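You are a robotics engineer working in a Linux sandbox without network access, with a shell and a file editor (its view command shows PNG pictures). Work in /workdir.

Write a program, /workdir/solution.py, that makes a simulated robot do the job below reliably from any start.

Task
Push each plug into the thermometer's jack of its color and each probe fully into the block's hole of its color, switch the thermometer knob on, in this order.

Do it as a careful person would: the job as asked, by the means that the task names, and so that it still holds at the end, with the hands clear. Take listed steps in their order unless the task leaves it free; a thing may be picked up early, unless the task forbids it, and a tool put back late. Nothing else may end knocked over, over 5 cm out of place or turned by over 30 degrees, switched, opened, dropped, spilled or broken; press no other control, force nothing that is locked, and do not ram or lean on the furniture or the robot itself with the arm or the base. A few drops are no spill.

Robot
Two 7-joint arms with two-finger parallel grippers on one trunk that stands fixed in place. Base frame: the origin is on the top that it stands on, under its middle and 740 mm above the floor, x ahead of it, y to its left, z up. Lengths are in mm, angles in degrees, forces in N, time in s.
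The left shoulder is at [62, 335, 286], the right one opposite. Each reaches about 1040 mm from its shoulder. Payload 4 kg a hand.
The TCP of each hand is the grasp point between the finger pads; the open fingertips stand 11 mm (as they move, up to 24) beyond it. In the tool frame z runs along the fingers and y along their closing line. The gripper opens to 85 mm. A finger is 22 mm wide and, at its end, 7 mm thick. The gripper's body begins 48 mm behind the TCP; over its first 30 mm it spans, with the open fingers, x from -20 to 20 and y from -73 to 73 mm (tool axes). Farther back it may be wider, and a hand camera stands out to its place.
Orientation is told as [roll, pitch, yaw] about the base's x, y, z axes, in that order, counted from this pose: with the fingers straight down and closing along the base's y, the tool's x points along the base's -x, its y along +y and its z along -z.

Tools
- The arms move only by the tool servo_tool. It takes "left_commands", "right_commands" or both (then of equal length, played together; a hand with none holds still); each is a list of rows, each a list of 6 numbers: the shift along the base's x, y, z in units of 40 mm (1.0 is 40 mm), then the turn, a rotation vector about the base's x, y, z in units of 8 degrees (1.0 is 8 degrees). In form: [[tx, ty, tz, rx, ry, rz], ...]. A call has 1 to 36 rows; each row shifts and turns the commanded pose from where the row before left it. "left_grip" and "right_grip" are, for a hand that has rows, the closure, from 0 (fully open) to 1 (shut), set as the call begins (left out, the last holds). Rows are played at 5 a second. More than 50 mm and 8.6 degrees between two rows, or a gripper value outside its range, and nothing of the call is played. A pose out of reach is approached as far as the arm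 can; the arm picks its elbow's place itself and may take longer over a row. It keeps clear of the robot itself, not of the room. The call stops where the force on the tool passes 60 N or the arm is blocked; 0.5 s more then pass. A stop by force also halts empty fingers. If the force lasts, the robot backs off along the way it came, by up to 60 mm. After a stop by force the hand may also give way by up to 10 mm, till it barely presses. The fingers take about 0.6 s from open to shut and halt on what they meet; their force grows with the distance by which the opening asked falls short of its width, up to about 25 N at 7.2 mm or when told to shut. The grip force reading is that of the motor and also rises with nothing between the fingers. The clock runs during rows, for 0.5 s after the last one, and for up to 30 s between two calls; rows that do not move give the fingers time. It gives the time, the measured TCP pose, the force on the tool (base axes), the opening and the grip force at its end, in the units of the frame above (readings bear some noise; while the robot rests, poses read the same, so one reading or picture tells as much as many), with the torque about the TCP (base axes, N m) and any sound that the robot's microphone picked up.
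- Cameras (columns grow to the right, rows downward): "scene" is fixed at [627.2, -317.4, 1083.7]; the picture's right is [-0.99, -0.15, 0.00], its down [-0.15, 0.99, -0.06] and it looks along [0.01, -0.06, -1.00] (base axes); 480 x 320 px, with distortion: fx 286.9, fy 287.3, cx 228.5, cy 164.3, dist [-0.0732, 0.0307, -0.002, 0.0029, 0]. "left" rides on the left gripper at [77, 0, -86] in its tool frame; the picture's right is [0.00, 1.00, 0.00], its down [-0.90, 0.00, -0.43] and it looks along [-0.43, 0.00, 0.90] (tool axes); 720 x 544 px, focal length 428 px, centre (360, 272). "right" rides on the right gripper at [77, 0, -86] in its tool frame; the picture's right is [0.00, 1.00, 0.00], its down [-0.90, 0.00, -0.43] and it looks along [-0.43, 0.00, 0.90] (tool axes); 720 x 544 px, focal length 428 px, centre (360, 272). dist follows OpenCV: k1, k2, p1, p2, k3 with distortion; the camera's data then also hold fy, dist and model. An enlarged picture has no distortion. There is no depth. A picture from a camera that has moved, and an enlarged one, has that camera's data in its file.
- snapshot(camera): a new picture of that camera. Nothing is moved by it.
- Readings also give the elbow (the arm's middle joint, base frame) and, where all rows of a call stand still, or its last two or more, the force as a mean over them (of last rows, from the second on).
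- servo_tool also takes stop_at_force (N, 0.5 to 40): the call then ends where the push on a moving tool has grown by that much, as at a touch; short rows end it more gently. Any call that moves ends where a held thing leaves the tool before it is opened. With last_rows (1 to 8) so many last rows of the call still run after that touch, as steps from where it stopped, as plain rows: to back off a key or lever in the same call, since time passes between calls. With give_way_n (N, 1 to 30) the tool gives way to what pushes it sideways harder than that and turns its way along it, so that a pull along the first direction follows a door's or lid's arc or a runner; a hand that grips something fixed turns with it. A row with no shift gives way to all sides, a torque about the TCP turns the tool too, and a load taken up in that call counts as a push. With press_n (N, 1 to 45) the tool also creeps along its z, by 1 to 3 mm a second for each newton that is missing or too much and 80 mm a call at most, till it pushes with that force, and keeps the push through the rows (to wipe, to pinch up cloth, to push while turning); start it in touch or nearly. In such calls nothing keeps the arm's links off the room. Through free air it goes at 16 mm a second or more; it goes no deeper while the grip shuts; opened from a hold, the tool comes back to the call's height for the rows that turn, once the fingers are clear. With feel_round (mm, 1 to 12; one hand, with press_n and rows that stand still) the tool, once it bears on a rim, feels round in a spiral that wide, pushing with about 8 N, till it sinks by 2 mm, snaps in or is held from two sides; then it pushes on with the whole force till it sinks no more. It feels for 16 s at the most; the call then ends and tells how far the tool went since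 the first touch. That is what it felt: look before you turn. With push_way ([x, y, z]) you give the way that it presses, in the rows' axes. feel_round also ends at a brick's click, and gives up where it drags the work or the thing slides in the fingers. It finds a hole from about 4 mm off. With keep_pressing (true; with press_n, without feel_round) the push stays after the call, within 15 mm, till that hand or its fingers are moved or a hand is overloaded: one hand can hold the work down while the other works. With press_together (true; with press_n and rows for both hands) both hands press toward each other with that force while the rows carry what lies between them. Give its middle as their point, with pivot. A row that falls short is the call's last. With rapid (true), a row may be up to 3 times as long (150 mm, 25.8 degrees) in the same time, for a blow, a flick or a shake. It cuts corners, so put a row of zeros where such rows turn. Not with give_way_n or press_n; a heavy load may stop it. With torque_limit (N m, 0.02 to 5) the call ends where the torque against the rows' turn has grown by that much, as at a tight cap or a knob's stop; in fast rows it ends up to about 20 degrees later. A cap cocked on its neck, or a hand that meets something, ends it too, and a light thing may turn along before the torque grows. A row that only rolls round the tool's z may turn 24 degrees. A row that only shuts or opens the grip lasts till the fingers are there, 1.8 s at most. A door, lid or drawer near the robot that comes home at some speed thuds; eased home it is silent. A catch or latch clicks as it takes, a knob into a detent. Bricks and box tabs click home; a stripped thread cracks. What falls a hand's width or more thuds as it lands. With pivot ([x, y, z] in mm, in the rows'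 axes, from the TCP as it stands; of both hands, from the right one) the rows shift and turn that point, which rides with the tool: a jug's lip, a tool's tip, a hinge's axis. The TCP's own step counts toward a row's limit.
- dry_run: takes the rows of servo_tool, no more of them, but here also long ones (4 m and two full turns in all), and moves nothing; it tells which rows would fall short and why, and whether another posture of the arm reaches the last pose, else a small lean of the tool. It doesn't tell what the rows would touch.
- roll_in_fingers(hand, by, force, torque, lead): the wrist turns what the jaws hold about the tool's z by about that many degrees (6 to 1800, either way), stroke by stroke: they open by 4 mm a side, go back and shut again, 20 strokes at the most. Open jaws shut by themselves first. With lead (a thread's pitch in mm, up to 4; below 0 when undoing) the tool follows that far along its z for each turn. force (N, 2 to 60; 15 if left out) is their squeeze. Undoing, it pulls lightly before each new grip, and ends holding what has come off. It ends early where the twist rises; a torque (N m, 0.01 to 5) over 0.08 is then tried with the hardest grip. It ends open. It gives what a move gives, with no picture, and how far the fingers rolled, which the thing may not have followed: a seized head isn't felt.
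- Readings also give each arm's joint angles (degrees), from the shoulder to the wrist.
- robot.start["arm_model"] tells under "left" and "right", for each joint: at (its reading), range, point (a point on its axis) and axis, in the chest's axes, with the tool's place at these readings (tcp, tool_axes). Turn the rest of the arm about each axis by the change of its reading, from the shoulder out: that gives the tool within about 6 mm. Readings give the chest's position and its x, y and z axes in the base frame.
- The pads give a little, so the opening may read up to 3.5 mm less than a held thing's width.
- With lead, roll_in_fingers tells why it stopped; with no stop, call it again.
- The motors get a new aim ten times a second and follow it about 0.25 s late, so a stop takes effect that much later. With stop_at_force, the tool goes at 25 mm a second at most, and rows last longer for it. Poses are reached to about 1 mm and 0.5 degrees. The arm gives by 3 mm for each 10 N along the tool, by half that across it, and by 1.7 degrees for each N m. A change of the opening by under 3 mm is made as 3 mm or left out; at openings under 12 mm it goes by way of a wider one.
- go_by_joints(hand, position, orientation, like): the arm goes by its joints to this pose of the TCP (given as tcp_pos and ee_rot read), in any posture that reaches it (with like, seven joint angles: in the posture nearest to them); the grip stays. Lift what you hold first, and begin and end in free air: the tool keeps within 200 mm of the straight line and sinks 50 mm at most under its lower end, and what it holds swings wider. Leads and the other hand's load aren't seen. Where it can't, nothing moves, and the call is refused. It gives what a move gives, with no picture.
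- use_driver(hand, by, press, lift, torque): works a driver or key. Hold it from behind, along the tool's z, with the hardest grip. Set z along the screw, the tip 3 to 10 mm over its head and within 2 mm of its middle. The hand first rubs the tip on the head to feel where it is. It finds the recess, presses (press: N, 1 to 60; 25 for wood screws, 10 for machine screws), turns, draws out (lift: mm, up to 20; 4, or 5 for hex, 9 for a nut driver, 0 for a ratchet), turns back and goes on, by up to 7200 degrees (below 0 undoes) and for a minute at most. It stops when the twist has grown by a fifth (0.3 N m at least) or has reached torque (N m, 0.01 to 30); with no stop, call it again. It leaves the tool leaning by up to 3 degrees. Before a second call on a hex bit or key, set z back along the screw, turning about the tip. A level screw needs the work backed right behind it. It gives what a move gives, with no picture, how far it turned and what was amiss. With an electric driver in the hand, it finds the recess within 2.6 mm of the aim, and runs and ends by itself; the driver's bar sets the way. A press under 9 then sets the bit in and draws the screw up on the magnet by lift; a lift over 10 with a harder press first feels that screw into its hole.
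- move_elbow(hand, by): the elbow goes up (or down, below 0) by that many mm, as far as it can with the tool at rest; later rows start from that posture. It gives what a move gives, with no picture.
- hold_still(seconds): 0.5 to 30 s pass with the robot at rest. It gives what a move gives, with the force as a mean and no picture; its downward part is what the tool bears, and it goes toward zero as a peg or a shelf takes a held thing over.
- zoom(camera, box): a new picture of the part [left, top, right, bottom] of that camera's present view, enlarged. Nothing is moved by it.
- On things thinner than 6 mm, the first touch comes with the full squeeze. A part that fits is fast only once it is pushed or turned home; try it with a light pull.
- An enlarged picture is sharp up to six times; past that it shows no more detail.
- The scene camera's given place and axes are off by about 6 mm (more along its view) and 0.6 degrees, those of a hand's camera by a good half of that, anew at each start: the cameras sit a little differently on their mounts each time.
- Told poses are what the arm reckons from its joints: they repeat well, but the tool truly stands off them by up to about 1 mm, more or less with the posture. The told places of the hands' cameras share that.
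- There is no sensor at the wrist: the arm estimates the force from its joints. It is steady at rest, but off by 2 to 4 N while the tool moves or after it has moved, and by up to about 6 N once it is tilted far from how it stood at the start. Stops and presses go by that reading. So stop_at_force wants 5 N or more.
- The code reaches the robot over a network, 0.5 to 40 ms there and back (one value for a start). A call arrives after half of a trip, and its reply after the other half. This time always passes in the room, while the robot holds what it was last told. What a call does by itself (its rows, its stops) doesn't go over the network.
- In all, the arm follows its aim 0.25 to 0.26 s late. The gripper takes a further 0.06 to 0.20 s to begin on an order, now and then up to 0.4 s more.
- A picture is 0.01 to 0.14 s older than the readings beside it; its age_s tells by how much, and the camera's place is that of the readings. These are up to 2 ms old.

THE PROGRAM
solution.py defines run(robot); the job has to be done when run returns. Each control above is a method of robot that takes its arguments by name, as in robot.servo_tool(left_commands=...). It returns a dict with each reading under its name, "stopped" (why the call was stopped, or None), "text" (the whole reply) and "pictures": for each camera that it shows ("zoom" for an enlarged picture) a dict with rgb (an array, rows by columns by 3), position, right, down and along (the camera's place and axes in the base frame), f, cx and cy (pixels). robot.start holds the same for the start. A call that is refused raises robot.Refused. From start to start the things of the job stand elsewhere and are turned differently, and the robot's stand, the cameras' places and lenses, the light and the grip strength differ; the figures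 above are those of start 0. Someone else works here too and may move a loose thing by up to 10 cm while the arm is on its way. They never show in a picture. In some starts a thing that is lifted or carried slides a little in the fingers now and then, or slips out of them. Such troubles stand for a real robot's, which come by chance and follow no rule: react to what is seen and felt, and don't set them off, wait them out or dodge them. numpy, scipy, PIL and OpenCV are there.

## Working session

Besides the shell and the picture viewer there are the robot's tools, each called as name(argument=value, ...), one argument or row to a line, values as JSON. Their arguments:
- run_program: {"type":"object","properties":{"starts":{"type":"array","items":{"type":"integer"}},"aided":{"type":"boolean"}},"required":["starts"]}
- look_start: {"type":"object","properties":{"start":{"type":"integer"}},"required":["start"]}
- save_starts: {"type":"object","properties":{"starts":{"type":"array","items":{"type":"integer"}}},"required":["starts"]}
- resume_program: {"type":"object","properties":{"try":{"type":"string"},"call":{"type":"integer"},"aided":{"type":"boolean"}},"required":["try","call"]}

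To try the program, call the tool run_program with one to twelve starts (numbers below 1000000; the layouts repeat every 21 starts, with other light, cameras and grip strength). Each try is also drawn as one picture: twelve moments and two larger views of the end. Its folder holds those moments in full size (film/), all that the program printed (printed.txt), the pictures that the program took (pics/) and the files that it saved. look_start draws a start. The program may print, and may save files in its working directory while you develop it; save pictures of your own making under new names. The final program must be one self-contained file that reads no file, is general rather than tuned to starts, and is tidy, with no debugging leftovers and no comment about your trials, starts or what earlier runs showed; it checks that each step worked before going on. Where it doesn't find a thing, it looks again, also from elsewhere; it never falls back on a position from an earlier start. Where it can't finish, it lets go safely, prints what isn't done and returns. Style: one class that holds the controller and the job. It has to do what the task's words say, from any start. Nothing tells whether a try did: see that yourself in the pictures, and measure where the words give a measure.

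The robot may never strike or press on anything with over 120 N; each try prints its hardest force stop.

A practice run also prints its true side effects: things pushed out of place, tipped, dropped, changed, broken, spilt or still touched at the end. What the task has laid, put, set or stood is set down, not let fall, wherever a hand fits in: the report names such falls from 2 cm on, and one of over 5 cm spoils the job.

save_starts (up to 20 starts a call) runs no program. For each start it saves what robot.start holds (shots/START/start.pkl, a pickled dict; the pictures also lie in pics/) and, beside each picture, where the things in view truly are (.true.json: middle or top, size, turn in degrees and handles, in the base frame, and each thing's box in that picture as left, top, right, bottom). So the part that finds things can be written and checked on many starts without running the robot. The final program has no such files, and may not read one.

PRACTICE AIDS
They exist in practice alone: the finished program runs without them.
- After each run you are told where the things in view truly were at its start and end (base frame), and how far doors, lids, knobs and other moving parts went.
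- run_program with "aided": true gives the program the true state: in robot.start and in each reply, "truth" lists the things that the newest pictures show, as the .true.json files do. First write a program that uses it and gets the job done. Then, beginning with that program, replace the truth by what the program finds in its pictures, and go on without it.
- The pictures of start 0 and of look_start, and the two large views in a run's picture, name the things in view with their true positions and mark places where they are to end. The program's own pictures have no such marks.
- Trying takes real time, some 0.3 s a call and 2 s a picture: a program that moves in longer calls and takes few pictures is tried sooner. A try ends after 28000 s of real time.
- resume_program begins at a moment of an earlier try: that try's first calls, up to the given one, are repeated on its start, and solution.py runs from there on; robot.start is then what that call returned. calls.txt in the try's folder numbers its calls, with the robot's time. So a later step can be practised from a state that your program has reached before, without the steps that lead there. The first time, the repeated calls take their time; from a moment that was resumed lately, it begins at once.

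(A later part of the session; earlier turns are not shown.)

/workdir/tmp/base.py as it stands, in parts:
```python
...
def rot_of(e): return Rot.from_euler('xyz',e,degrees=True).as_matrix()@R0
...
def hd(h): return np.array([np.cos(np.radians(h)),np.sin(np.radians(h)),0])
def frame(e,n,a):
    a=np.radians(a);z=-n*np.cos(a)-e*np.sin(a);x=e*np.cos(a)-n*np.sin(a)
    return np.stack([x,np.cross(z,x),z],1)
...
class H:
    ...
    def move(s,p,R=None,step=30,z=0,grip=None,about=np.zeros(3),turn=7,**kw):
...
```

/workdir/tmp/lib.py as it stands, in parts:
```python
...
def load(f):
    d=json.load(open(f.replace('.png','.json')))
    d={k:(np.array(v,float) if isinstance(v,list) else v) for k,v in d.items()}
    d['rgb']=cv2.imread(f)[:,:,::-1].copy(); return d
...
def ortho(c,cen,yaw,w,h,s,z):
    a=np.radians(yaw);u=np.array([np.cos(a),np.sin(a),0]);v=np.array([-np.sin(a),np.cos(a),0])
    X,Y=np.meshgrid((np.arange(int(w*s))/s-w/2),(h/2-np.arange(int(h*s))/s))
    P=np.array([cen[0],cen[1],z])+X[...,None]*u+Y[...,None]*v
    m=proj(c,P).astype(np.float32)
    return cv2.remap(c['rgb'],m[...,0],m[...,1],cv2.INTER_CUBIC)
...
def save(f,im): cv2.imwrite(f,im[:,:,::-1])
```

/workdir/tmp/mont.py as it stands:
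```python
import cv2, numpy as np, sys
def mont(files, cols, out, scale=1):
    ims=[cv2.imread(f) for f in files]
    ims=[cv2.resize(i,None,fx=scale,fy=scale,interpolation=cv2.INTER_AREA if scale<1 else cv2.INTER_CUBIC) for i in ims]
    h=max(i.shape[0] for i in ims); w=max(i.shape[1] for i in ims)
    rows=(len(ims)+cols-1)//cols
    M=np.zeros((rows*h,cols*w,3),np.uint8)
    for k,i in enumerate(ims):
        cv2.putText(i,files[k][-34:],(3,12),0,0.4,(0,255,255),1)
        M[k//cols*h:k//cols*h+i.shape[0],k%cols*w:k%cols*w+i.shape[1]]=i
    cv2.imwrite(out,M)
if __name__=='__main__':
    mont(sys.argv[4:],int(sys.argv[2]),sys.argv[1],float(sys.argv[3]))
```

View /workdir/tmp/a.png

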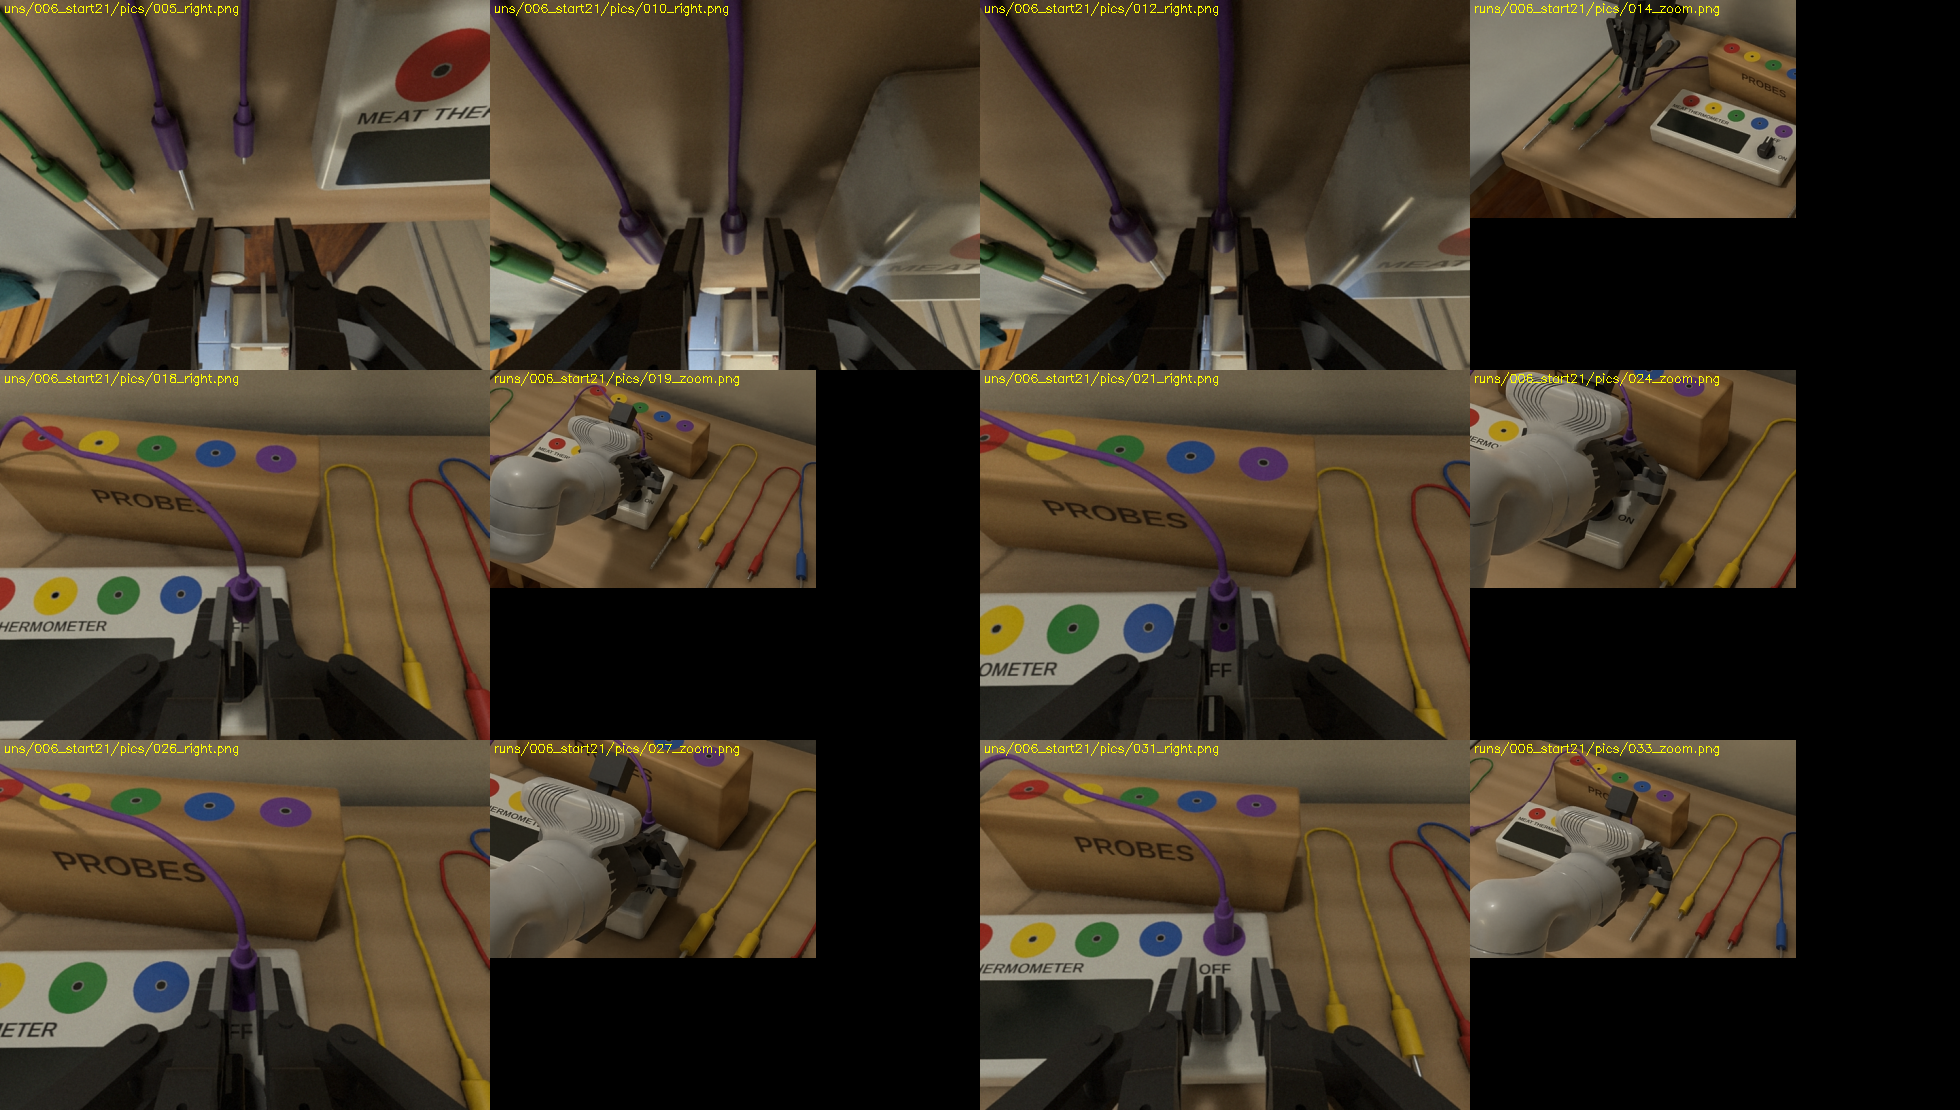

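```bash
cd /workdir; python3 - <<'E'
import pickle,numpy as np,json
from scipy.spatial.transform import Rotation as Rot
np.set_printoptions(precision=2,suppress=True,linewidth=200)
R0=np.diag([-1.,1,-1])
uv=lambda p:np.array([p[0]-p[1],p[0]+p[1]])/2**.5
rows={}
for s in range(40):
    d=pickle.load(open(f'shots/{s}/start.pkl','rb'))
    c=d['pictures']['right']; R=Rot.from_euler('xyz',d['right_ee_rot'],degrees=True).as_matrix()@R0
    if s%2==0: print(s,c['rgb'].shape,c['f'],c['cx'],c['cy'],c.get('dist'),R.T@(c['position']-d['right_tcp_pos']),R.T@c['along'],'Luv',uv(d['left_tcp_pos']).round(),d['left_tcp_pos'][2],'Lel',uv(d['left_elbow']).round(),np.round(d['right_joint angles']))
    if s<21:
      for t in json.load(open(f'shots/{s}/pics/000_scene.true.json'))['things']:
        if 'yaw' in t and 'block' not in t['name']: rows.setdefault(t['name'],[]).append([*uv(t['centre']),t['yaw']+135])
for k,v in rows.items(): print(k,np.min(v,0),np.max(v,0))
E
python3 tmp/mont.py tmp/a.png 5 0.53 $(for i in $(seq 1 20); do echo shots/$i/pics/000_right.png; done)
```

```text
0 (544, 720, 3) 428.1 360.0 272.0 None [ 76.7    0.08 -86.1 ] [-0.43  0.    0.9 ] Luv [321. 329.] 356.9 Lel [ 12. 371.] [  -8.   14.   32.   82.   -8.   85. -140.]
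2 (544, 720, 3) 428.1 360.0 272.0 None [ 76.4  -0.1 -86.3] [-0.43  0.    0.9 ] Luv [266. 266.] 352.4 Lel [-47. 284.] [   2.   19.   38.   91.  -12.   74. -142.]
4 (544, 720, 3) 428.1 360.0 272.0 None [ 78.1   0.4 -85.2] [-0.43  0.    0.9 ] Luv [331. 318.] 357.2 Lel [ 23. 370.] [ -55.    6.   17.   98.   -2.   76. -107.]
6 (544, 720, 3) 428.1 360.0 272.0 None [ 77.     0.23 -86.4 ] [-0.43  0.    0.9 ] Luv [301. 225.] 339.3 Lel [-10. 259.] [  -9.   12.   29.   94.   -6.   76. -141.]
8 (544, 720, 3) 428.1 360.0 272.0 None [ 77.25   0.14 -86.03] [-0.43 -0.    0.9 ] Luv [282. 248.] 272.8 Lel [-16. 295.] [  31.   17.   68.   87.  -16.   86. -143.]
10 (544, 720, 3) 428.1 360.0 272.0 None [ 76.9  -0.1 -86.2] [-0.43 -0.    0.9 ] Luv [262. 270.] 320.5 Lel [-47. 288.] [ -13.   19.   29.   86.   -9.   77. -138.]
12 (544, 720, 3) 428.1 360.0 272.0 None [ 77.05  -0.23 -86.13] [-0.43 -0.    0.9 ] Luv [265. 267.] 271.4 Lel [-30. 326.] [  14.   21.   52.   83.  -17.   84. -143.]
14 (544, 720, 3) 428.1 360.0 272.0 None [ 76.8  -0.1 -86.2] [-0.43 -0.    0.9 ] Luv [375. 266.] 357.4 Lel [ 64. 274.] [ -16.   27.   25.   83.  -12.   73. -137.]
16 (544, 720, 3) 428.1 360.0 272.0 None [ 76.65   0.   -86.23] [-0.43 -0.    0.9 ] Luv [262. 270.] 253.9 Lel [-31. 293.] [   8.   18.   46.   82.  -12.   85. -143.]
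18 (544, 720, 3) 428.1 360.0 272.0 None [ 77.    0.1 -86.2] [-0.43  0.    0.9 ] Luv [298. 229.] 278.1 Lel [ -5. 264.] [ -21.   25.   22.   83.  -10.   74. -136.]
20 (544, 720, 3) 428.1 360.0 272.0 None [ 76.85   0.03 -86.43] [-0.43  0.    0.9 ] Luv [305. 221.] 255.4 Lel [  4. 238.] [  -7.   21.   32.   86.  -11.   76. -140.]
22 (544, 720, 3) 428.1 360.0 272.0 None [ 77.2    0.08 -86.  ] [-0.43  0.    0.9 ] Luv [430. 332.] 288.5 Lel [118. 306.] [  31.   20.   68.   91.  -18.   81. -142.]
24 (544, 720, 3) 428.1 360.0 272.0 None [ 76.75  -0.17 -85.83] [-0.43 -0.    0.9 ] Luv [302. 224.] 264.5 Lel [ -1. 240.] [  16.   21.   49.   97.  -16.   70. -143.]
26 (544, 720, 3) 428.1 360.0 272.0 None [ 77.1    0.15 -85.9 ] [-0.43  0.    0.9 ] Luv [382. 387.] 304.6 Lel [ 69. 367.] [  23.   14.   57.   95.  -12.   77. -144.]
28 (544, 720, 3) 428.1 360.0 272.0 None [ 76.65  -0.15 -86.23] [-0.43  0.    0.9 ] Luv [283. 247.] 262.3 Lel [-15. 264.] [ -28.   23.   14.   82.   -6.   76. -138.]
30 (544, 720, 3) 428.1 360.0 272.0 None [ 77.1  -0.1 -85.9] [-0.43  0.    0.9 ] Luv [299. 228.] 346.9 Lel [-14. 259.] [ -22.   25.   20.   83.   -9.   73. -137.]
32 (544, 720, 3) 428.1 360.0 272.0 None [ 76.75   0.1  -86.23] [-0.43 -0.    0.9 ] Luv [408. 359.] 313.5 Lel [ 96. 331.] [  34.    9.   61.   95.   -8.   81. -152.]
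34 (544, 720, 3) 428.1 360.0 272.0 None [ 76.75  -0.4  -86.07] [-0.43 -0.    0.9 ] Luv [287. 242.] 342.9 Lel [-25. 268.] [  10.   15.   49.   86.  -12.   83. -140.]
36 (544, 720, 3) 428.1 360.0 272.0 None [ 76.6   -0.08 -86.2 ] [-0.43 -0.    0.9 ] Luv [283. 247.] 353.2 Lel [-32. 262.] [  23.   17.   58.   94.  -15.   77. -143.]
38 (544, 720, 3) 428.1 360.0 272.0 None [ 75.4   0.2 -83.4] [-0.43 -0.    0.9 ] Luv [410. 357.] 288.3 Lel [ 98. 320.] [  56.   17.   95.  101.  -17.   81. -138.]
red plug [975.1  117.38  86.  ] [997.02 251.73 108.  ]
red probe [933.38  80.61  86.  ] [958.13 216.37 104.  ]
yellow plug [892.37  95.46  66.  ] [942.57 248.9  114.  ]
yellow probe [849.94  79.2   66.  ] [891.66 217.79 114.  ]
green plug [453.96 112.43  75.  ] [490.73 282.84 116.  ]
green probe [413.66  78.49  75.  ] [451.84 232.64 117.  ]
blue plug [1050.76  111.02   63.  ] [1102.38  268.7   124.  ]
blue probe [1006.92   85.56   63.  ] [1076.22  257.39  124.  ]
purple plug [532.45 111.72  72.  ] [567.81 252.44 108.  ]
purple probe [482.25  83.44  72.  ] [525.38 217.79 108.  ]
```

View /workdir/tmp/a.png

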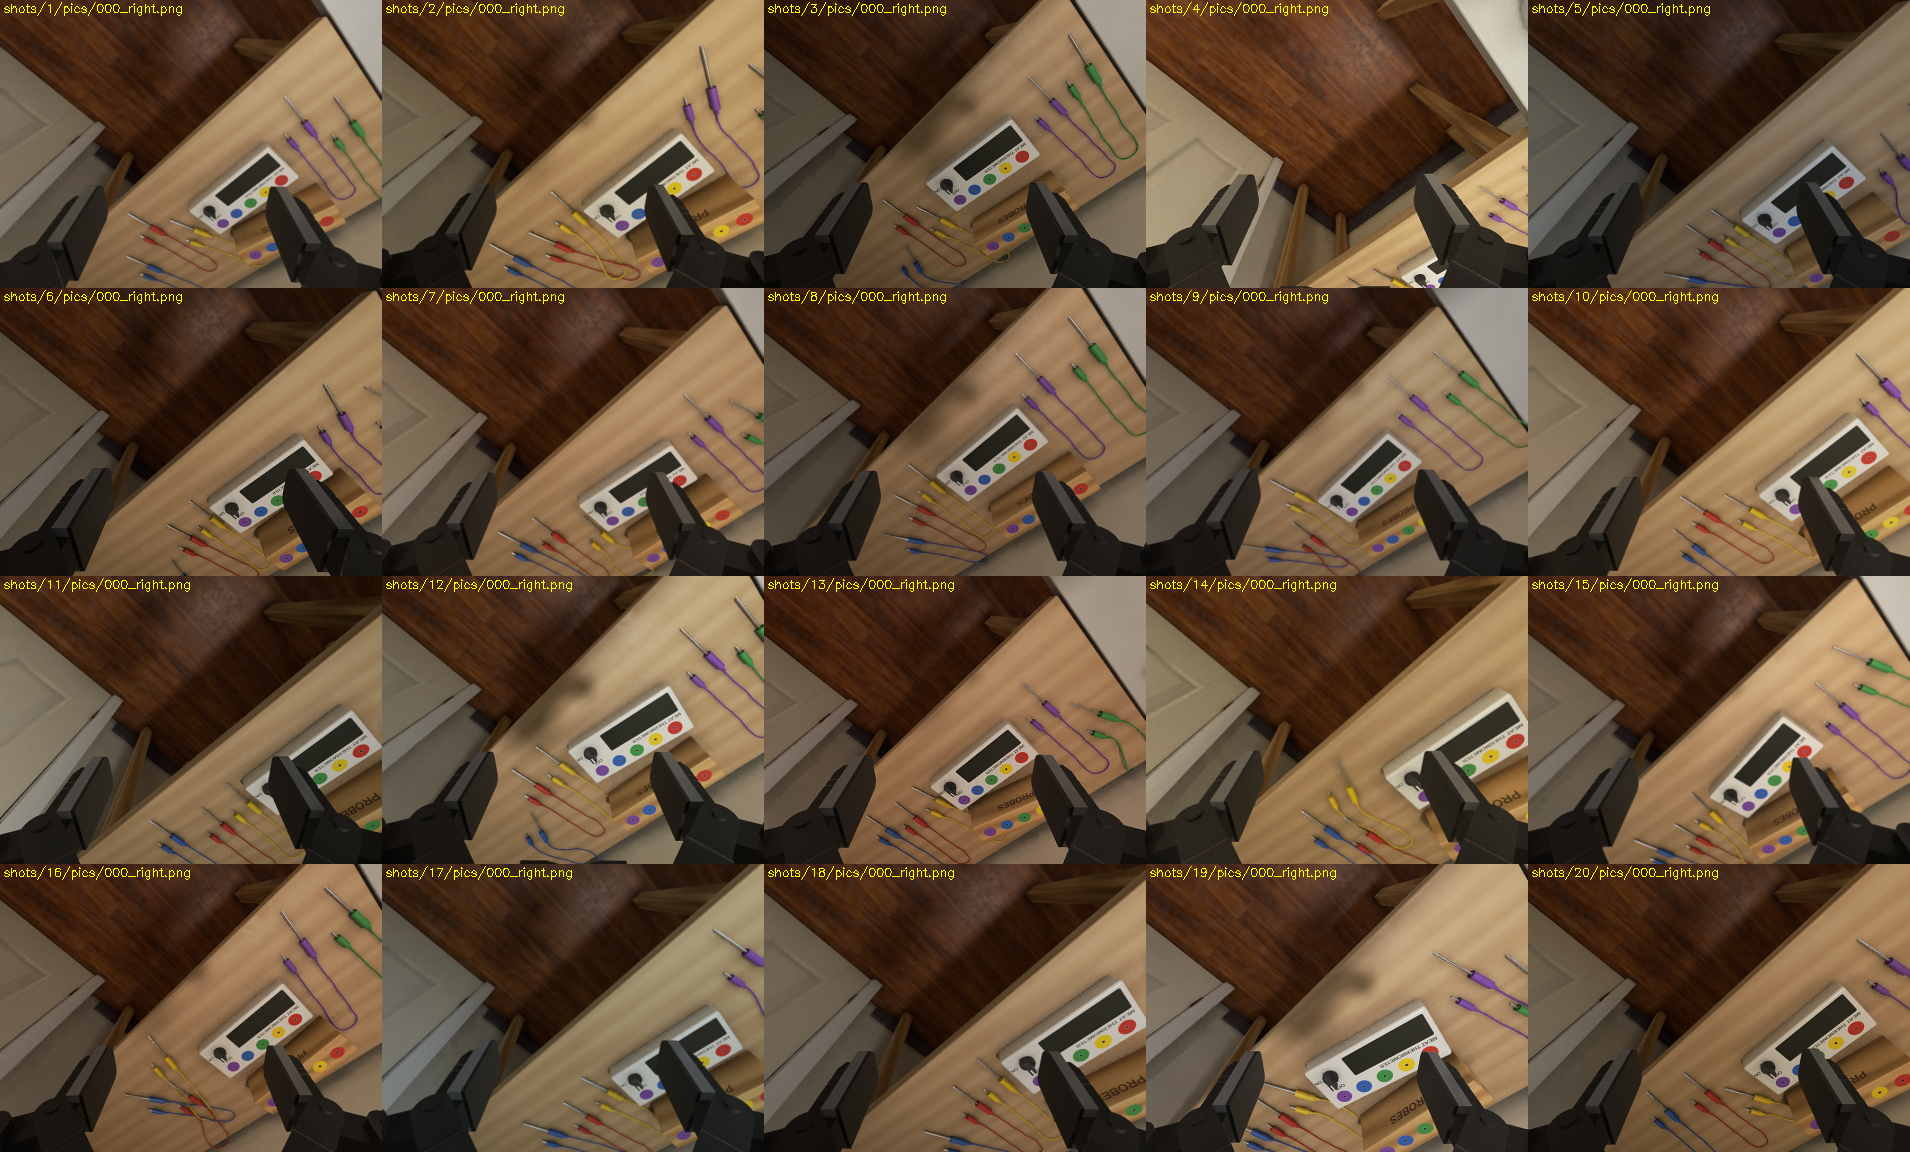

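```bash
cd /workdir; python3 - <<'E'
import sys; sys.path.insert(0,'tmp')
from lib import *
import pickle
ims=[]
for s in range(21):
    d=pickle.load(open(f'shots/{s}/start.pkl','rb'))
    c=d['pictures']['scene']
    cen=np.array([1,-1])/2**.5*850+np.array([1,1])/2**.5*210
    im=ortho(c,cen,-45,1100,560,0.58,0).copy()
    for v in(0,425): cv2.line(im,(0,int((490-v)*.58)),(im.shape[1],int((490-v)*.58)),(0,255,255),1)
    cv2.line(im,(int(90*.58),0),(int(90*.58),400),(0,255,255),1)
    cv2.putText(im,str(s),(5,15),0,0.6,(255,255,255),2)
    ims.append(im)
M=np.vstack([np.hstack(ims[i:i+3]) for i in range(0,21,3)])
save('tmp/a.png',M[:M.shape[0]*4//7]);save('tmp/b.png',M[M.shape[0]*4//7:])
E
```

```text
(no output)
```

View /workdir/tmp/a.png

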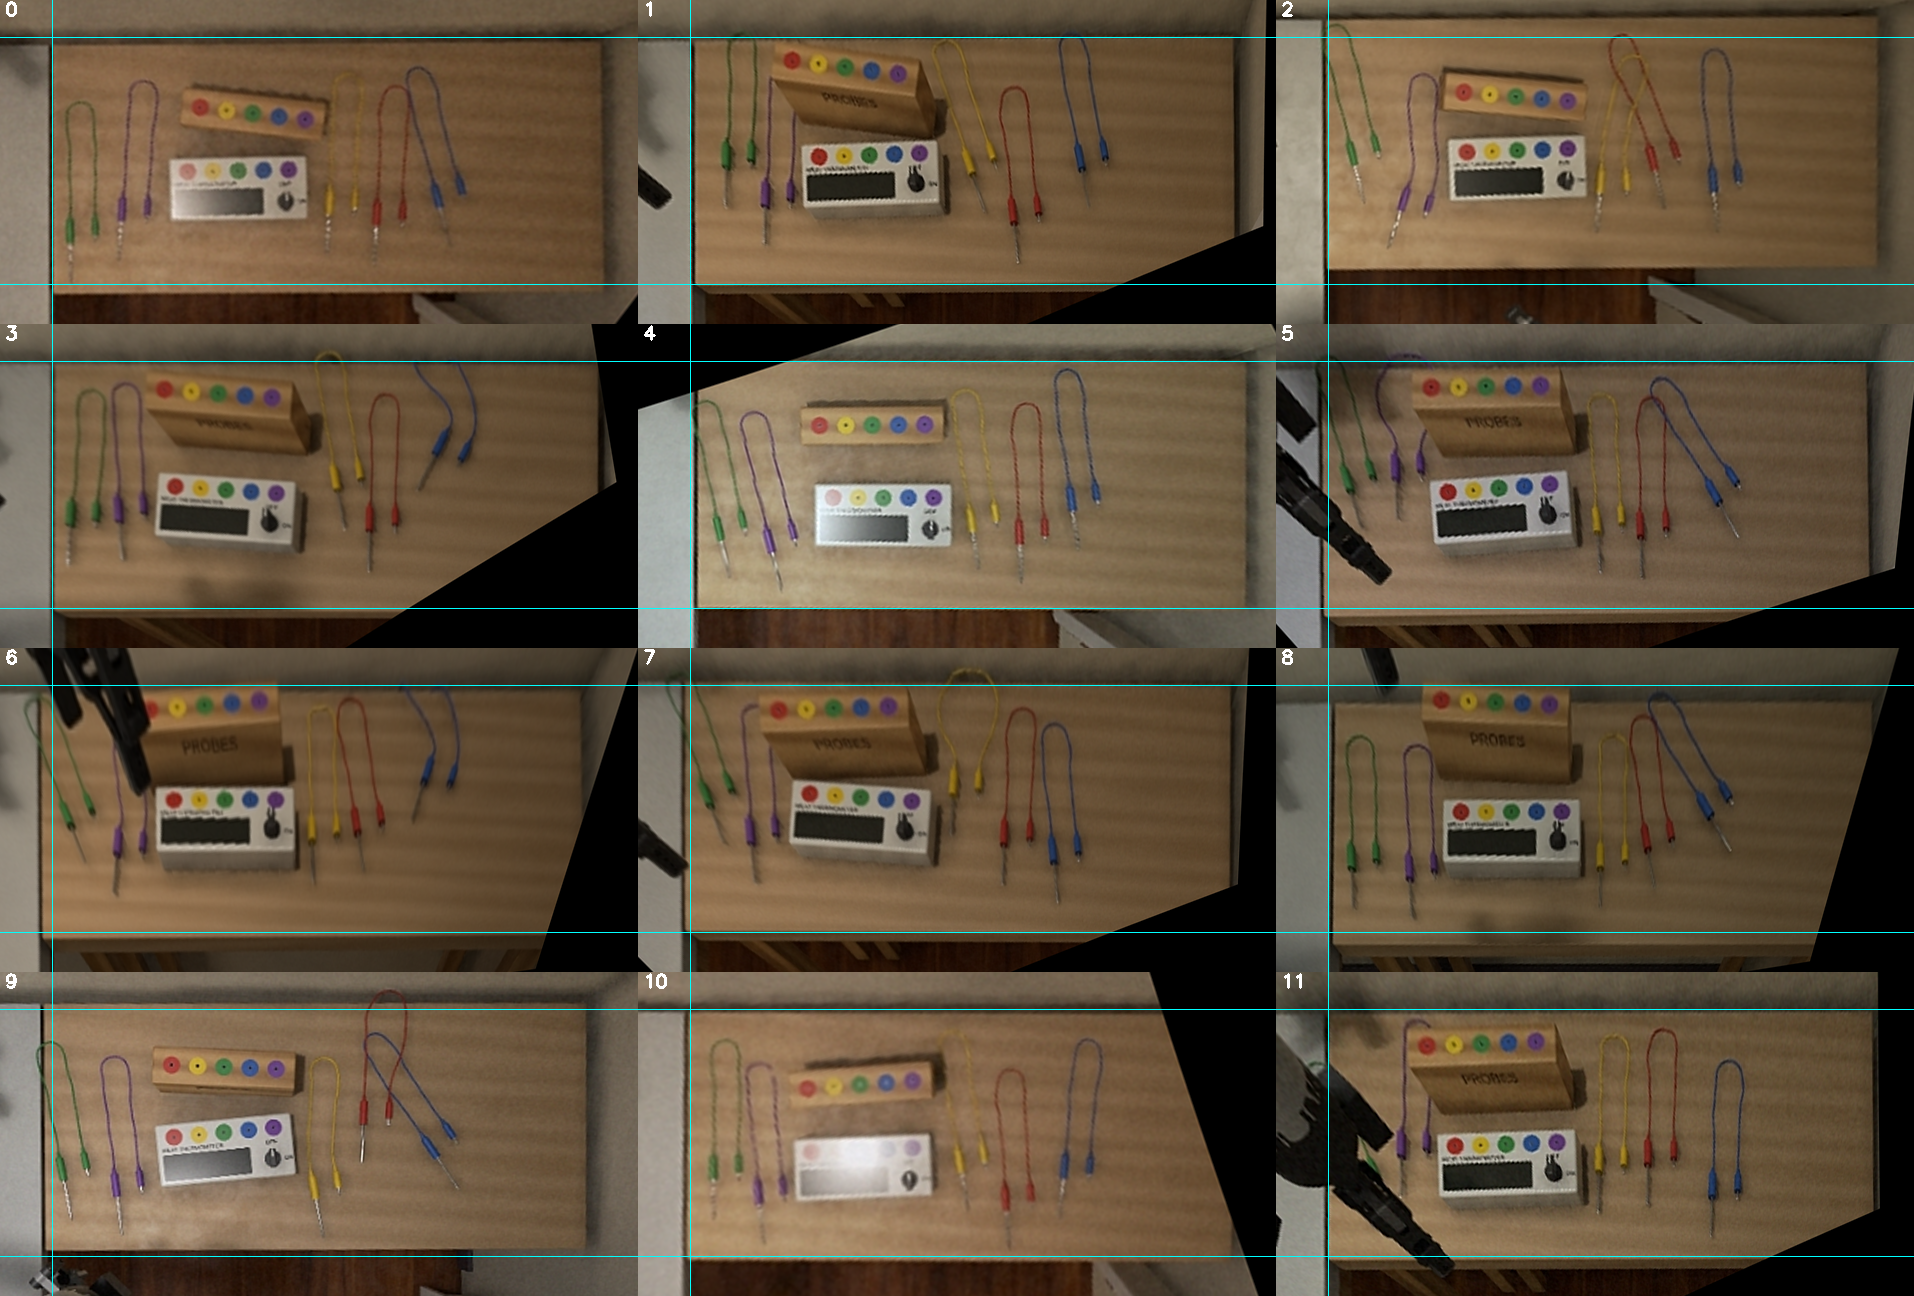

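View /workdir/tmp/b.png

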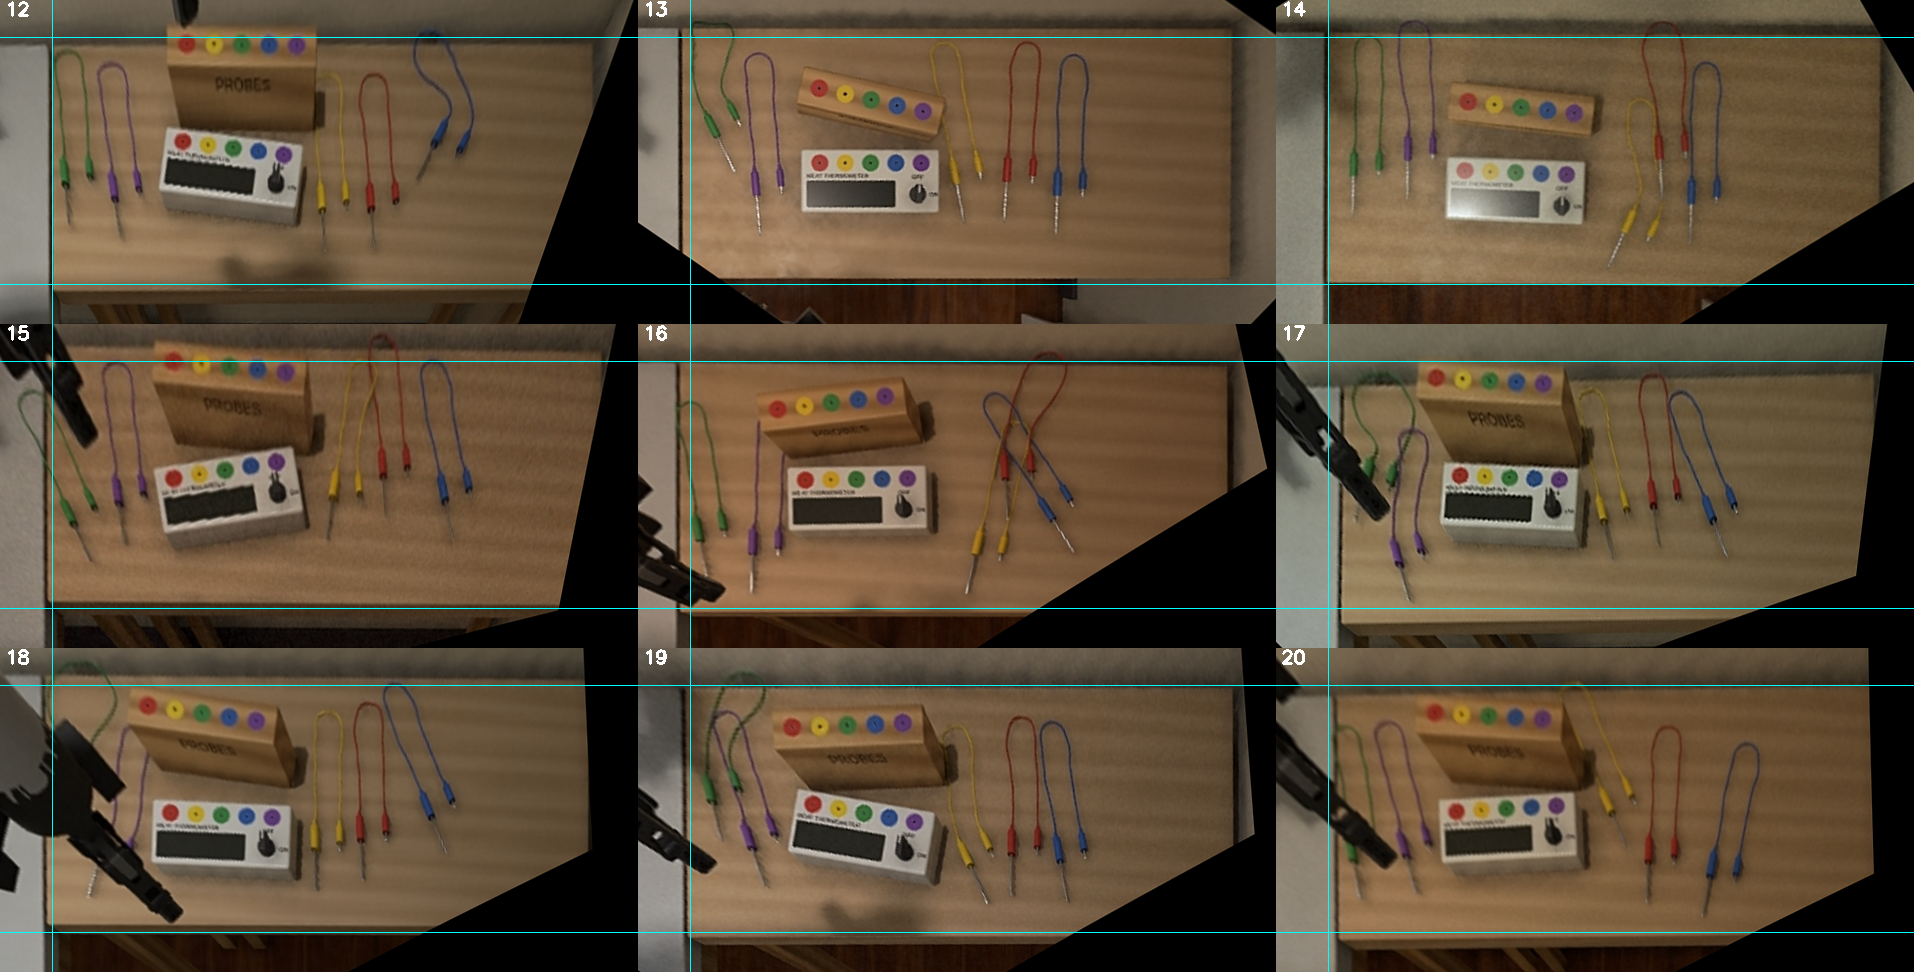

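```bash
cd /workdir; cat > tmp/e2.py <<'E'
CAM=np.array([77,0,-86.])
def run(robot):
    h=H(robot)
    r=robot.start
    # left arm: swing away from wall
    print(r['left_joint angles'],r['left_tcp_pos'],r['left_elbow'])
    try:
        r=robot.go_by_joints(hand='left',position=[230,0,400],orientation=[0,0,-30],like=[60,5,0,95,0,80,120])
        print(r['stopped'],r['left_joint angles'],r['left_tcp_pos'],r['left_elbow'])
    except robot.Refused as e: print('refused',e)
    h.move([480,-440,300],rot_of([0,0,70]))
    h.move([480,-440,300],rot_of([0,0,150]))
    out=[]
    def look(target,az,el,dist,up=10):
        # camera at dist from target, from azimuth az (table frame), tilted el from vertical
        n=hd(az-45); back=Z*np.cos(np.radians(el))+n*np.sin(np.radians(el))
        R=frame(Z,n,90-(el+25.5-up))
        h.move(target+back*dist,R,about=CAM)
        r=robot.snapshot(camera='right'); out.append((r['pictures']['right'],r['truth'],h.r['right_tcp_pos'],h.r['right_ee_rot']))
    look(uv(560,210,0),-90,10,520)
    look(uv(700,250,50),-90,15,300)
    look(uv(700,250,50),-45,5,300)
    look(uv(700,250,50),-150,25,280)
    look(uv(1000,200,0),-135,20,450)
    look(uv(700,211,34),-90,40,200)
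    pickle.dump(out,open('views.pkl','wb'))
E
cat tmp/base.py tmp/e2.py > solution.py
```

```text
(no output)
```

run_program(
  starts=[0,3,4,5,9,10,14,16,17,19,22,26],
  aided=true,
)

```text
start 0: the program ran to its end; ended at 24 s after 15 calls; force stops 0; side effects: none; picture: runs/007_start0/film.png
truly, at the start (base frame, mm): red lead middle [872.0, -500.0, 2.0]; red plug middle [793.0, -599.0, 6.0], turned -49.0 degrees; red probe middle [738.0, -589.0, 7.0], turned -49.0 degrees; yellow lead middle [829.0, -430.0, 2.0]; yellow plug middle [749.0, -528.0, 6.0], turned -48.0 degrees; yellow probe middle [695.0, -518.0, 7.0], turned -48.0 degrees; green lead middle [477.0, -141.0, 2.0]; green plug middle [405.0, -246.0, 6.0], turned -44.0 degrees; green probe middle [351.0, -240.0, 7.0], turned -44.0 degrees; blue lead middle [939.0, -522.0, 2.0]; blue plug middle [893.0, -640.0, 6.0], turned -31.0 degrees; blue probe middle [838.0, -647.0, 7.0], turned -31.0 degrees; purple lead middle [573.0, -187.0, 2.0]; purple plug middle [492.0, -285.0, 6.0], turned -49.0 degrees; purple probe middle [438.0, -275.0, 7.0], turned -49.0 degrees; thermometer knob middle [666.0, -441.0, 43.0], turned to 0.0 degrees (shut 0.0, open 90.0)
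truly, at the end (base frame, mm): red lead middle [872.0, -500.0, 2.0]; red plug middle [793.0, -599.0, 6.0], turned -49.0 degrees; red probe middle [738.0, -589.0, 7.0], turned -49.0 degrees; yellow lead middle [829.0, -430.0, 2.0]; yellow plug middle [749.0, -528.0, 6.0], turned -48.0 degrees; yellow probe middle [695.0, -518.0, 7.0], turned -48.0 degrees; green lead middle [477.0, -141.0, 2.0]; green plug middle [405.0, -246.0, 6.0], turned -44.0 degrees; green probe middle [351.0, -240.0, 7.0], turned -44.0 degrees; blue lead middle [939.0, -522.0, 2.0]; blue plug middle [893.0, -640.0, 6.0], turned -31.0 degrees; blue probe middle [838.0, -647.0, 7.0], turned -31.0 degrees; purple lead middle [573.0, -187.0, 2.0]; purple plug middle [492.0, -285.0, 6.0], turned -49.0 degrees; purple probe middle [438.0, -275.0, 7.0], turned -49.0 degrees; thermometer knob middle [666.0, -441.0, 43.0], turned to 0.0 degrees (shut 0.0, open 90.0)
truly, parts that move: thermometer knob turns from 0 (shut) to 90 (open) degrees: 0 at the start, 0 to 0 on the way, 0 at the end
[21.4, 32.6, -36.1, 58.4, 18.6, 94.2, 128.4] [459.6, 5.1, 356.9] [271.0, 254.1, 642.1]
None [41.7, 9.1, -25.5, 80.4, 4.0, 91.3, 143.2] [229.8, 0.2, 400.0] [112.1, 292.0, 702.0]
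move 10 0.8s None at [ 480.5 -440.1  299.1] err [ 0.5 -0.1 -0.9] [-0.1  0.3  0.2] q [ -3.  18.  16.  86.  -5.  76. -90.] F [-0.2, -1.1, 2.5] w 85.1 0.0 []
move 12 0.9s None at [ 480.4 -440.8  299.6] err [ 0.4 -0.8 -0.4] [-0.1 -0.3  0.3] q [-13.  18.   2.  87.  -1.  75. -14.] F [0.7, 1.0, 0.4] w 85.1 0.0 []
move 12 1.1s None at [ 481.4 -312.5  512.2] err [ 0.9 -1.   0.1] [ 0.1 -0.1  0. ] q [-22.   1.  -4.  94. -24.  74.  68.] F [-0.5, 0.7, -0.5] w 85.1 0.0 []
move 8 0.7s None at [ 617.7 -373.8  339.3] err [ 1.1 -0.9 -0.5] [-0.1 -0.1 -0.1] q [-25.  28.  -5.  94. -34.  50.  86.] F [-0.8, 1.1, 1.0] w 85.1 0.1 []
move 7 0.7s None at [ 672.9 -344.7  348.6] err [ 0.9  0.1 -0.4] [ 0.2  0.1 -0.1] q [-18.  50.  -8.  45. -14.  90. 103.] F [-1.7, -0.4, 0.9] w 85.1 0.1 []
move 16 1.1s None at [ 557.4 -288.8  303.8] err [ 0.5 -1.   0. ] [ 0.1 -0.2 -0.1] q [ 53.  23.  46. 128. -60.  -2.  31.] F [-0.3, 2.0, 1.5] w 85.1 0.0 []
move 12 0.9s None at [ 694.7 -566.7  421.7] err [ 0.1 -1.  -1.1] [ 0.   0.  -0.1] q [ -4.  32.  41.  80. -52.  54.  60.] F [-1.0, 1.4, -0.7] w 85.1 0.0 []
move 11 0.9s None at [ 555.  -437.3  187.2] err [ 1.7 -0.9 -0. ] [-0.1  0.  -0.1] q [-30.  52.  14. 111. -88.  65. 158.] F [-0.4, 1.2, 0.0] w 85.1 0.1 []

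start 3: the program ran to its end; ended at 24 s after 15 calls; force stops 0; side effects: none; picture: runs/007_start3/film.png
truly, at the start (base frame, mm): red lead middle [879.0, -479.0, 2.0]; red plug middle [804.0, -581.0, 6.0], turned -46.0 degrees; red probe middle [749.0, -573.0, 7.0], turned -46.0 degrees; yellow lead middle [870.0, -369.0, 2.0]; yellow plug middle [816.0, -483.0, 6.0], turned -35.0 degrees; yellow probe middle [762.0, -487.0, 7.0], turned -35.0 degrees; green lead middle [524.0, -114.0, 2.0]; green plug middle [445.0, -213.0, 6.0], turned -48.0 degrees; green probe middle [391.0, -204.0, 7.0], turned -48.0 degrees; blue lead middle [1026.0, -483.0, 4.0]; blue plug middle [966.0, -586.0, 6.0], turned -72.0 degrees; blue probe middle [920.0, -556.0, 7.0], turned -72.0 degrees; purple lead middle [577.0, -154.0, 2.0]; purple plug middle [512.0, -262.0, 6.0], turned -41.0 degrees; purple probe middle [457.0, -260.0, 7.0], turned -41.0 degrees; thermometer knob middle [641.0, -459.0, 43.0], turned to 0.0 degrees (shut 0.0, open 90.0)
truly, at the end (base frame, mm): red lead middle [879.0, -479.0, 2.0]; red plug middle [804.0, -581.0, 6.0], turned -46.0 degrees; red probe middle [749.0, -573.0, 7.0], turned -46.0 degrees; yellow lead middle [870.0, -369.0, 2.0]; yellow plug middle [816.0, -483.0, 6.0], turned -35.0 degrees; yellow probe middle [762.0, -487.0, 7.0], turned -35.0 degrees; green lead middle [524.0, -114.0, 2.0]; green plug middle [445.0, -213.0, 6.0], turned -48.0 degrees; green probe middle [391.0, -204.0, 7.0], turned -48.0 degrees; blue lead middle [1026.0, -483.0, 4.0]; blue plug middle [966.0, -586.0, 6.0], turned -72.0 degrees; blue probe middle [920.0, -556.0, 7.0], turned -72.0 degrees; purple lead middle [577.0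, -154.0, 2.0]; purple plug middle [512.0, -262.0, 6.0], turned -41.0 degrees; purple probe middle [457.0, -260.0, 7.0], turned -41.0 degrees; thermometer knob middle [641.0, -459.0, 43.0], turned to 0.0 degrees (shut 0.0, open 90.0)
truly, parts that move: thermometer knob turns from 0 (shut) to 90 (open) degrees: 0 at the start, 0 to 0 on the way, 0 at the end
[30.3, 24.7, -24.1, 85.4, 10.3, 72.1, 124.4] [376.0, -3.4, 264.3] [213.0, 247.9, 669.0]
None [40.9, 9.4, -26.8, 80.1, 4.3, 91.6, 142.7] [229.2, -0.6, 400.6] [114.1, 290.9, 701.1]
move 11 0.8s None at [ 479.7 -439.9  299.8] err [-0.3  0.1 -0.2] [-0.1 -0.1  0. ] q [ 18.  21.  48.  88. -16.  78. -79.] F [-0.4, -0.7, 1.0] w 85.3 0.1 []
move 12 0.9s None at [ 479.8 -439.9  300. ] err [-0.2  0.1  0. ] [-0.1  0.1 -0. ] q [ 6. 19. 29. 87. -9. 77. -6.] F [-1.4, -0.9, -0.6] w 85.3 0.1 []
move 12 1.0s None at [ 480.4 -311.3  512.6] err [-0.2  0.   0.5] [-0.1 -0.1 -0.1] q [  3.   0.  21.  95. -23.  74.  67.] F [1.4, -1.1, 0.9] w 85.3 0.0 []
move 8 0.7s None at [ 617.2 -374.   338.5] err [-0.1 -0.6 -1.2] [0.1 0.3 0.1] q [ -8.  28.  21.  94. -47.  58.  96.] F [-0.3, -1.3, -0.1] w 85.3 0.1 []
move 7 0.7s None at [ 671.9 -344.7  347.8] err [ 0.  -0.5 -0.9] [-0.1  0.  -0.2] q [ -9.  50.  16.  46. -32.  93. 111.] F [-0.1, -0.6, -0.4] w 85.3 0.1 []
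move 16 1.2s None at [ 556.8 -288.7  303.4] err [-0.7 -0.6 -0.4] [ 0.2  0.  -0.3] q [ 27.  19.  12. 127. -86. -16.  59.] F [-0.2, 0.1, -0.5] w 85.3 0.2 []
move 12 1.2s None at [ 694.3 -566.6  422.6] err [-0.3 -0.3 -0.2] [0.3 0.  0.2] q [ -63.   48.  -74.   77. -130.  -52.  171.] F [-0.6, -0.9, 1.3] w 85.3 0.1 []
move 11 1.0s None at [ 609.7 -489.1  280.4] err [ 45.7 -63.5  90.6] [ -3.3   7.6 -18.2] q [ -72.   98. -115.  105.  -86.  -69.  175.] F [-0.3, 0.4, 1.4] w 85.3 0.1 []

start 4: the program ran to its end; ended at 25 s after 15 calls; force stops 0; side effects: none; picture: runs/007_start4/film.png
truly, at the start (base frame, mm): red lead middle [862.0, -489.0, 2.0]; red plug middle [794.0, -596.0, 6.0], turned -42.0 degrees; red probe middle [738.0, -591.0, 7.0], turned -42.0 degrees; yellow lead middle [809.0, -405.0, 2.0]; yellow plug middle [752.0, -518.0, 6.0], turned -36.0 degrees; yellow probe middle [698.0, -520.0, 7.0], turned -36.0 degrees; green lead middle [485.0, -105.0, 2.0]; green plug middle [436.0, -222.0, 6.0], turned -32.0 degrees; green probe middle [382.0, -227.0, 7.0], turned -32.0 degrees; blue lead middle [956.0, -502.0, 2.0]; blue plug middle [898.0, -614.0, 6.0], turned -37.0 degrees; blue probe middle [843.0, -615.0, 7.0], turned -37.0 degrees; purple lead middle [530.0, -179.0, 2.0]; purple plug middle [484.0, -297.0, 6.0], turned -31.0 degrees; purple probe middle [429.0, -304.0, 7.0], turned -31.0 degrees; thermometer knob middle [654.0, -453.0, 43.0], turned to 0.0 degrees (shut 0.0, open 90.0)
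truly, at the end (base frame, mm): red lead middle [862.0, -489.0, 2.0]; red plug middle [794.0, -596.0, 6.0], turned -42.0 degrees; red probe middle [738.0, -591.0, 7.0], turned -42.0 degrees; yellow lead middle [809.0, -405.0, 2.0]; yellow plug middle [752.0, -518.0, 6.0], turned -36.0 degrees; yellow probe middle [698.0, -520.0, 7.0], turned -36.0 degrees; green lead middle [485.0, -105.0, 2.0]; green plug middle [436.0, -222.0, 6.0], turned -32.0 degrees; green probe middle [382.0, -227.0, 7.0], turned -32.0 degrees; blue lead middle [956.0, -502.0, 2.0]; blue plug middle [898.0, -614.0, 6.0], turned -37.0 degrees; blue probe middle [843.0, -615.0, 7.0], turned -37.0 degrees; purple lead middle [530.0, -179.0, 2.0]; purple plug middle [484.0, -297.0, 6.0], turned -31.0 degrees; purple probe middle [429.0, -304.0, 7.0], turned -31.0 degrees; thermometer knob middle [654.0, -453.0, 43.0], turned to 0.0 degrees (shut 0.0, open 90.0)
truly, parts that move: thermometer knob turns from 0 (shut) to 90 (open) degrees: 0 at the start, 0 to 0 on the way, 0 at the end
[23.1, 34.3, -37.3, 55.9, 20.0, 95.4, 126.9] [458.9, -9.8, 357.2] [277.9, 245.1, 636.1]
None [41.8, 9.1, -25.5, 80.4, 4.1, 91.3, 142.9] [229.5, -0.1, 400.2] [112.0, 292.1, 701.8]
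move 13 1.1s None at [ 480.9 -439.5  299.2] err [ 0.9  0.5 -0.8] [ 0.   0.4 -0.3] q [-21.  19.  -8.  86.   3.  76. -98.] F [1.1, -0.4, 1.0] w 85.3 0.1 []
move 12 1.0s None at [ 481.1 -440.3  299.8] err [ 1.1 -0.3 -0.2] [-0.3  0.1 -0. ] q [-32.  20. -24.  85.   8.  76. -23.] F [-0.2, -0.6, -0.8] w 85.3 0.0 []
move 12 1.1s None at [ 481.4 -310.8  511.2] err [ 0.7 -0.2 -0.7] [-0.4  0.  -0. ] q [-51.   2. -35.  93. -22.  74.  66.] F [0.4, -0.7, -0.8] w 85.3 0.1 []
move 8 0.8s None at [ 618.2 -373.6  338.9] err [ 1.3 -0.4 -0.9] [0.1 0.1 0.2] q [-44.  32. -34.  93. -13.  45.  70.] F [0.8, 0.0, 1.6] w 85.3 0.0 []
move 7 0.7s None at [ 673.  -345.2  348.5] err [ 1.1 -0.8 -0.3] [-0.  -0.  -0.1] q [-26.  54. -34.  44.   6.  89.  94.] F [1.9, -0.4, 0.3] w 85.3 0.0 []
move 16 1.5s None at [ 557.5 -289.   303.9] err [ 0.5 -0.7  0.1] [ 0.3 -0.2 -0.2] q [ 54.  24.  49. 128. -33.  -1.   4.] F [1.0, -1.2, -0.2] w 85.3 0.1 []
move 12 1.0s None at [ 695.6 -567.   422. ] err [ 0.6 -0.9 -0.8] [ 0.2  0.2 -0.2] q [-24.  29.   7.  79. -29.  44.  45.] F [0.2, 0.3, -0.6] w 85.3 0.2 []
move 11 0.9s None at [ 553.9 -437.7  186.3] err [ 0.7 -0.7 -0.8] [ 0.2  0.  -0. ] q [-64.  60. -38. 109. -59.  27. 144.] F [0.5, -0.7, -0.9] w 85.3 0.0 []

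start 5: the program ran to its end; ended at 25 s after 15 calls; force stops 0; side effects: none; picture: runs/007_start5/film.png
truly, at the start (base frame, mm): red lead middle [870.0, -482.0, 3.0]; red plug middle [799.0, -586.0, 6.0], turned -44.0 degrees; red probe middle [743.0, -581.0, 7.0], turned -44.0 degrees; yellow lead middle [819.0, -419.0, 2.0]; yellow plug middle [751.0, -526.0, 6.0], turned -41.0 degrees; yellow probe middle [697.0, -524.0, 7.0], turned -41.0 degrees; green lead middle [551.0, -45.0, 2.0]; green plug middle [509.0, -164.0, 6.0], turned -29.0 degrees; green probe middle [454.0, -173.0, 7.0], turned -29.0 degrees; blue lead middle [943.0, -489.0, 3.0]; blue plug middle [934.0, -615.0, 6.0], turned -12.0 degrees; blue probe middle [883.0, -639.0, 7.0], turned -17.0 degrees; purple lead middle [641.0, -117.0, 2.0]; purple plug middle [575.0, -218.0, 6.0], turned -43.0 degrees; purple probe middle [521.0, -213.0, 7.0], turned -43.0 degrees; thermometer knob middle [656.0, -459.0, 43.0], turned to 0.0 degrees (shut 0.0, open 90.0)
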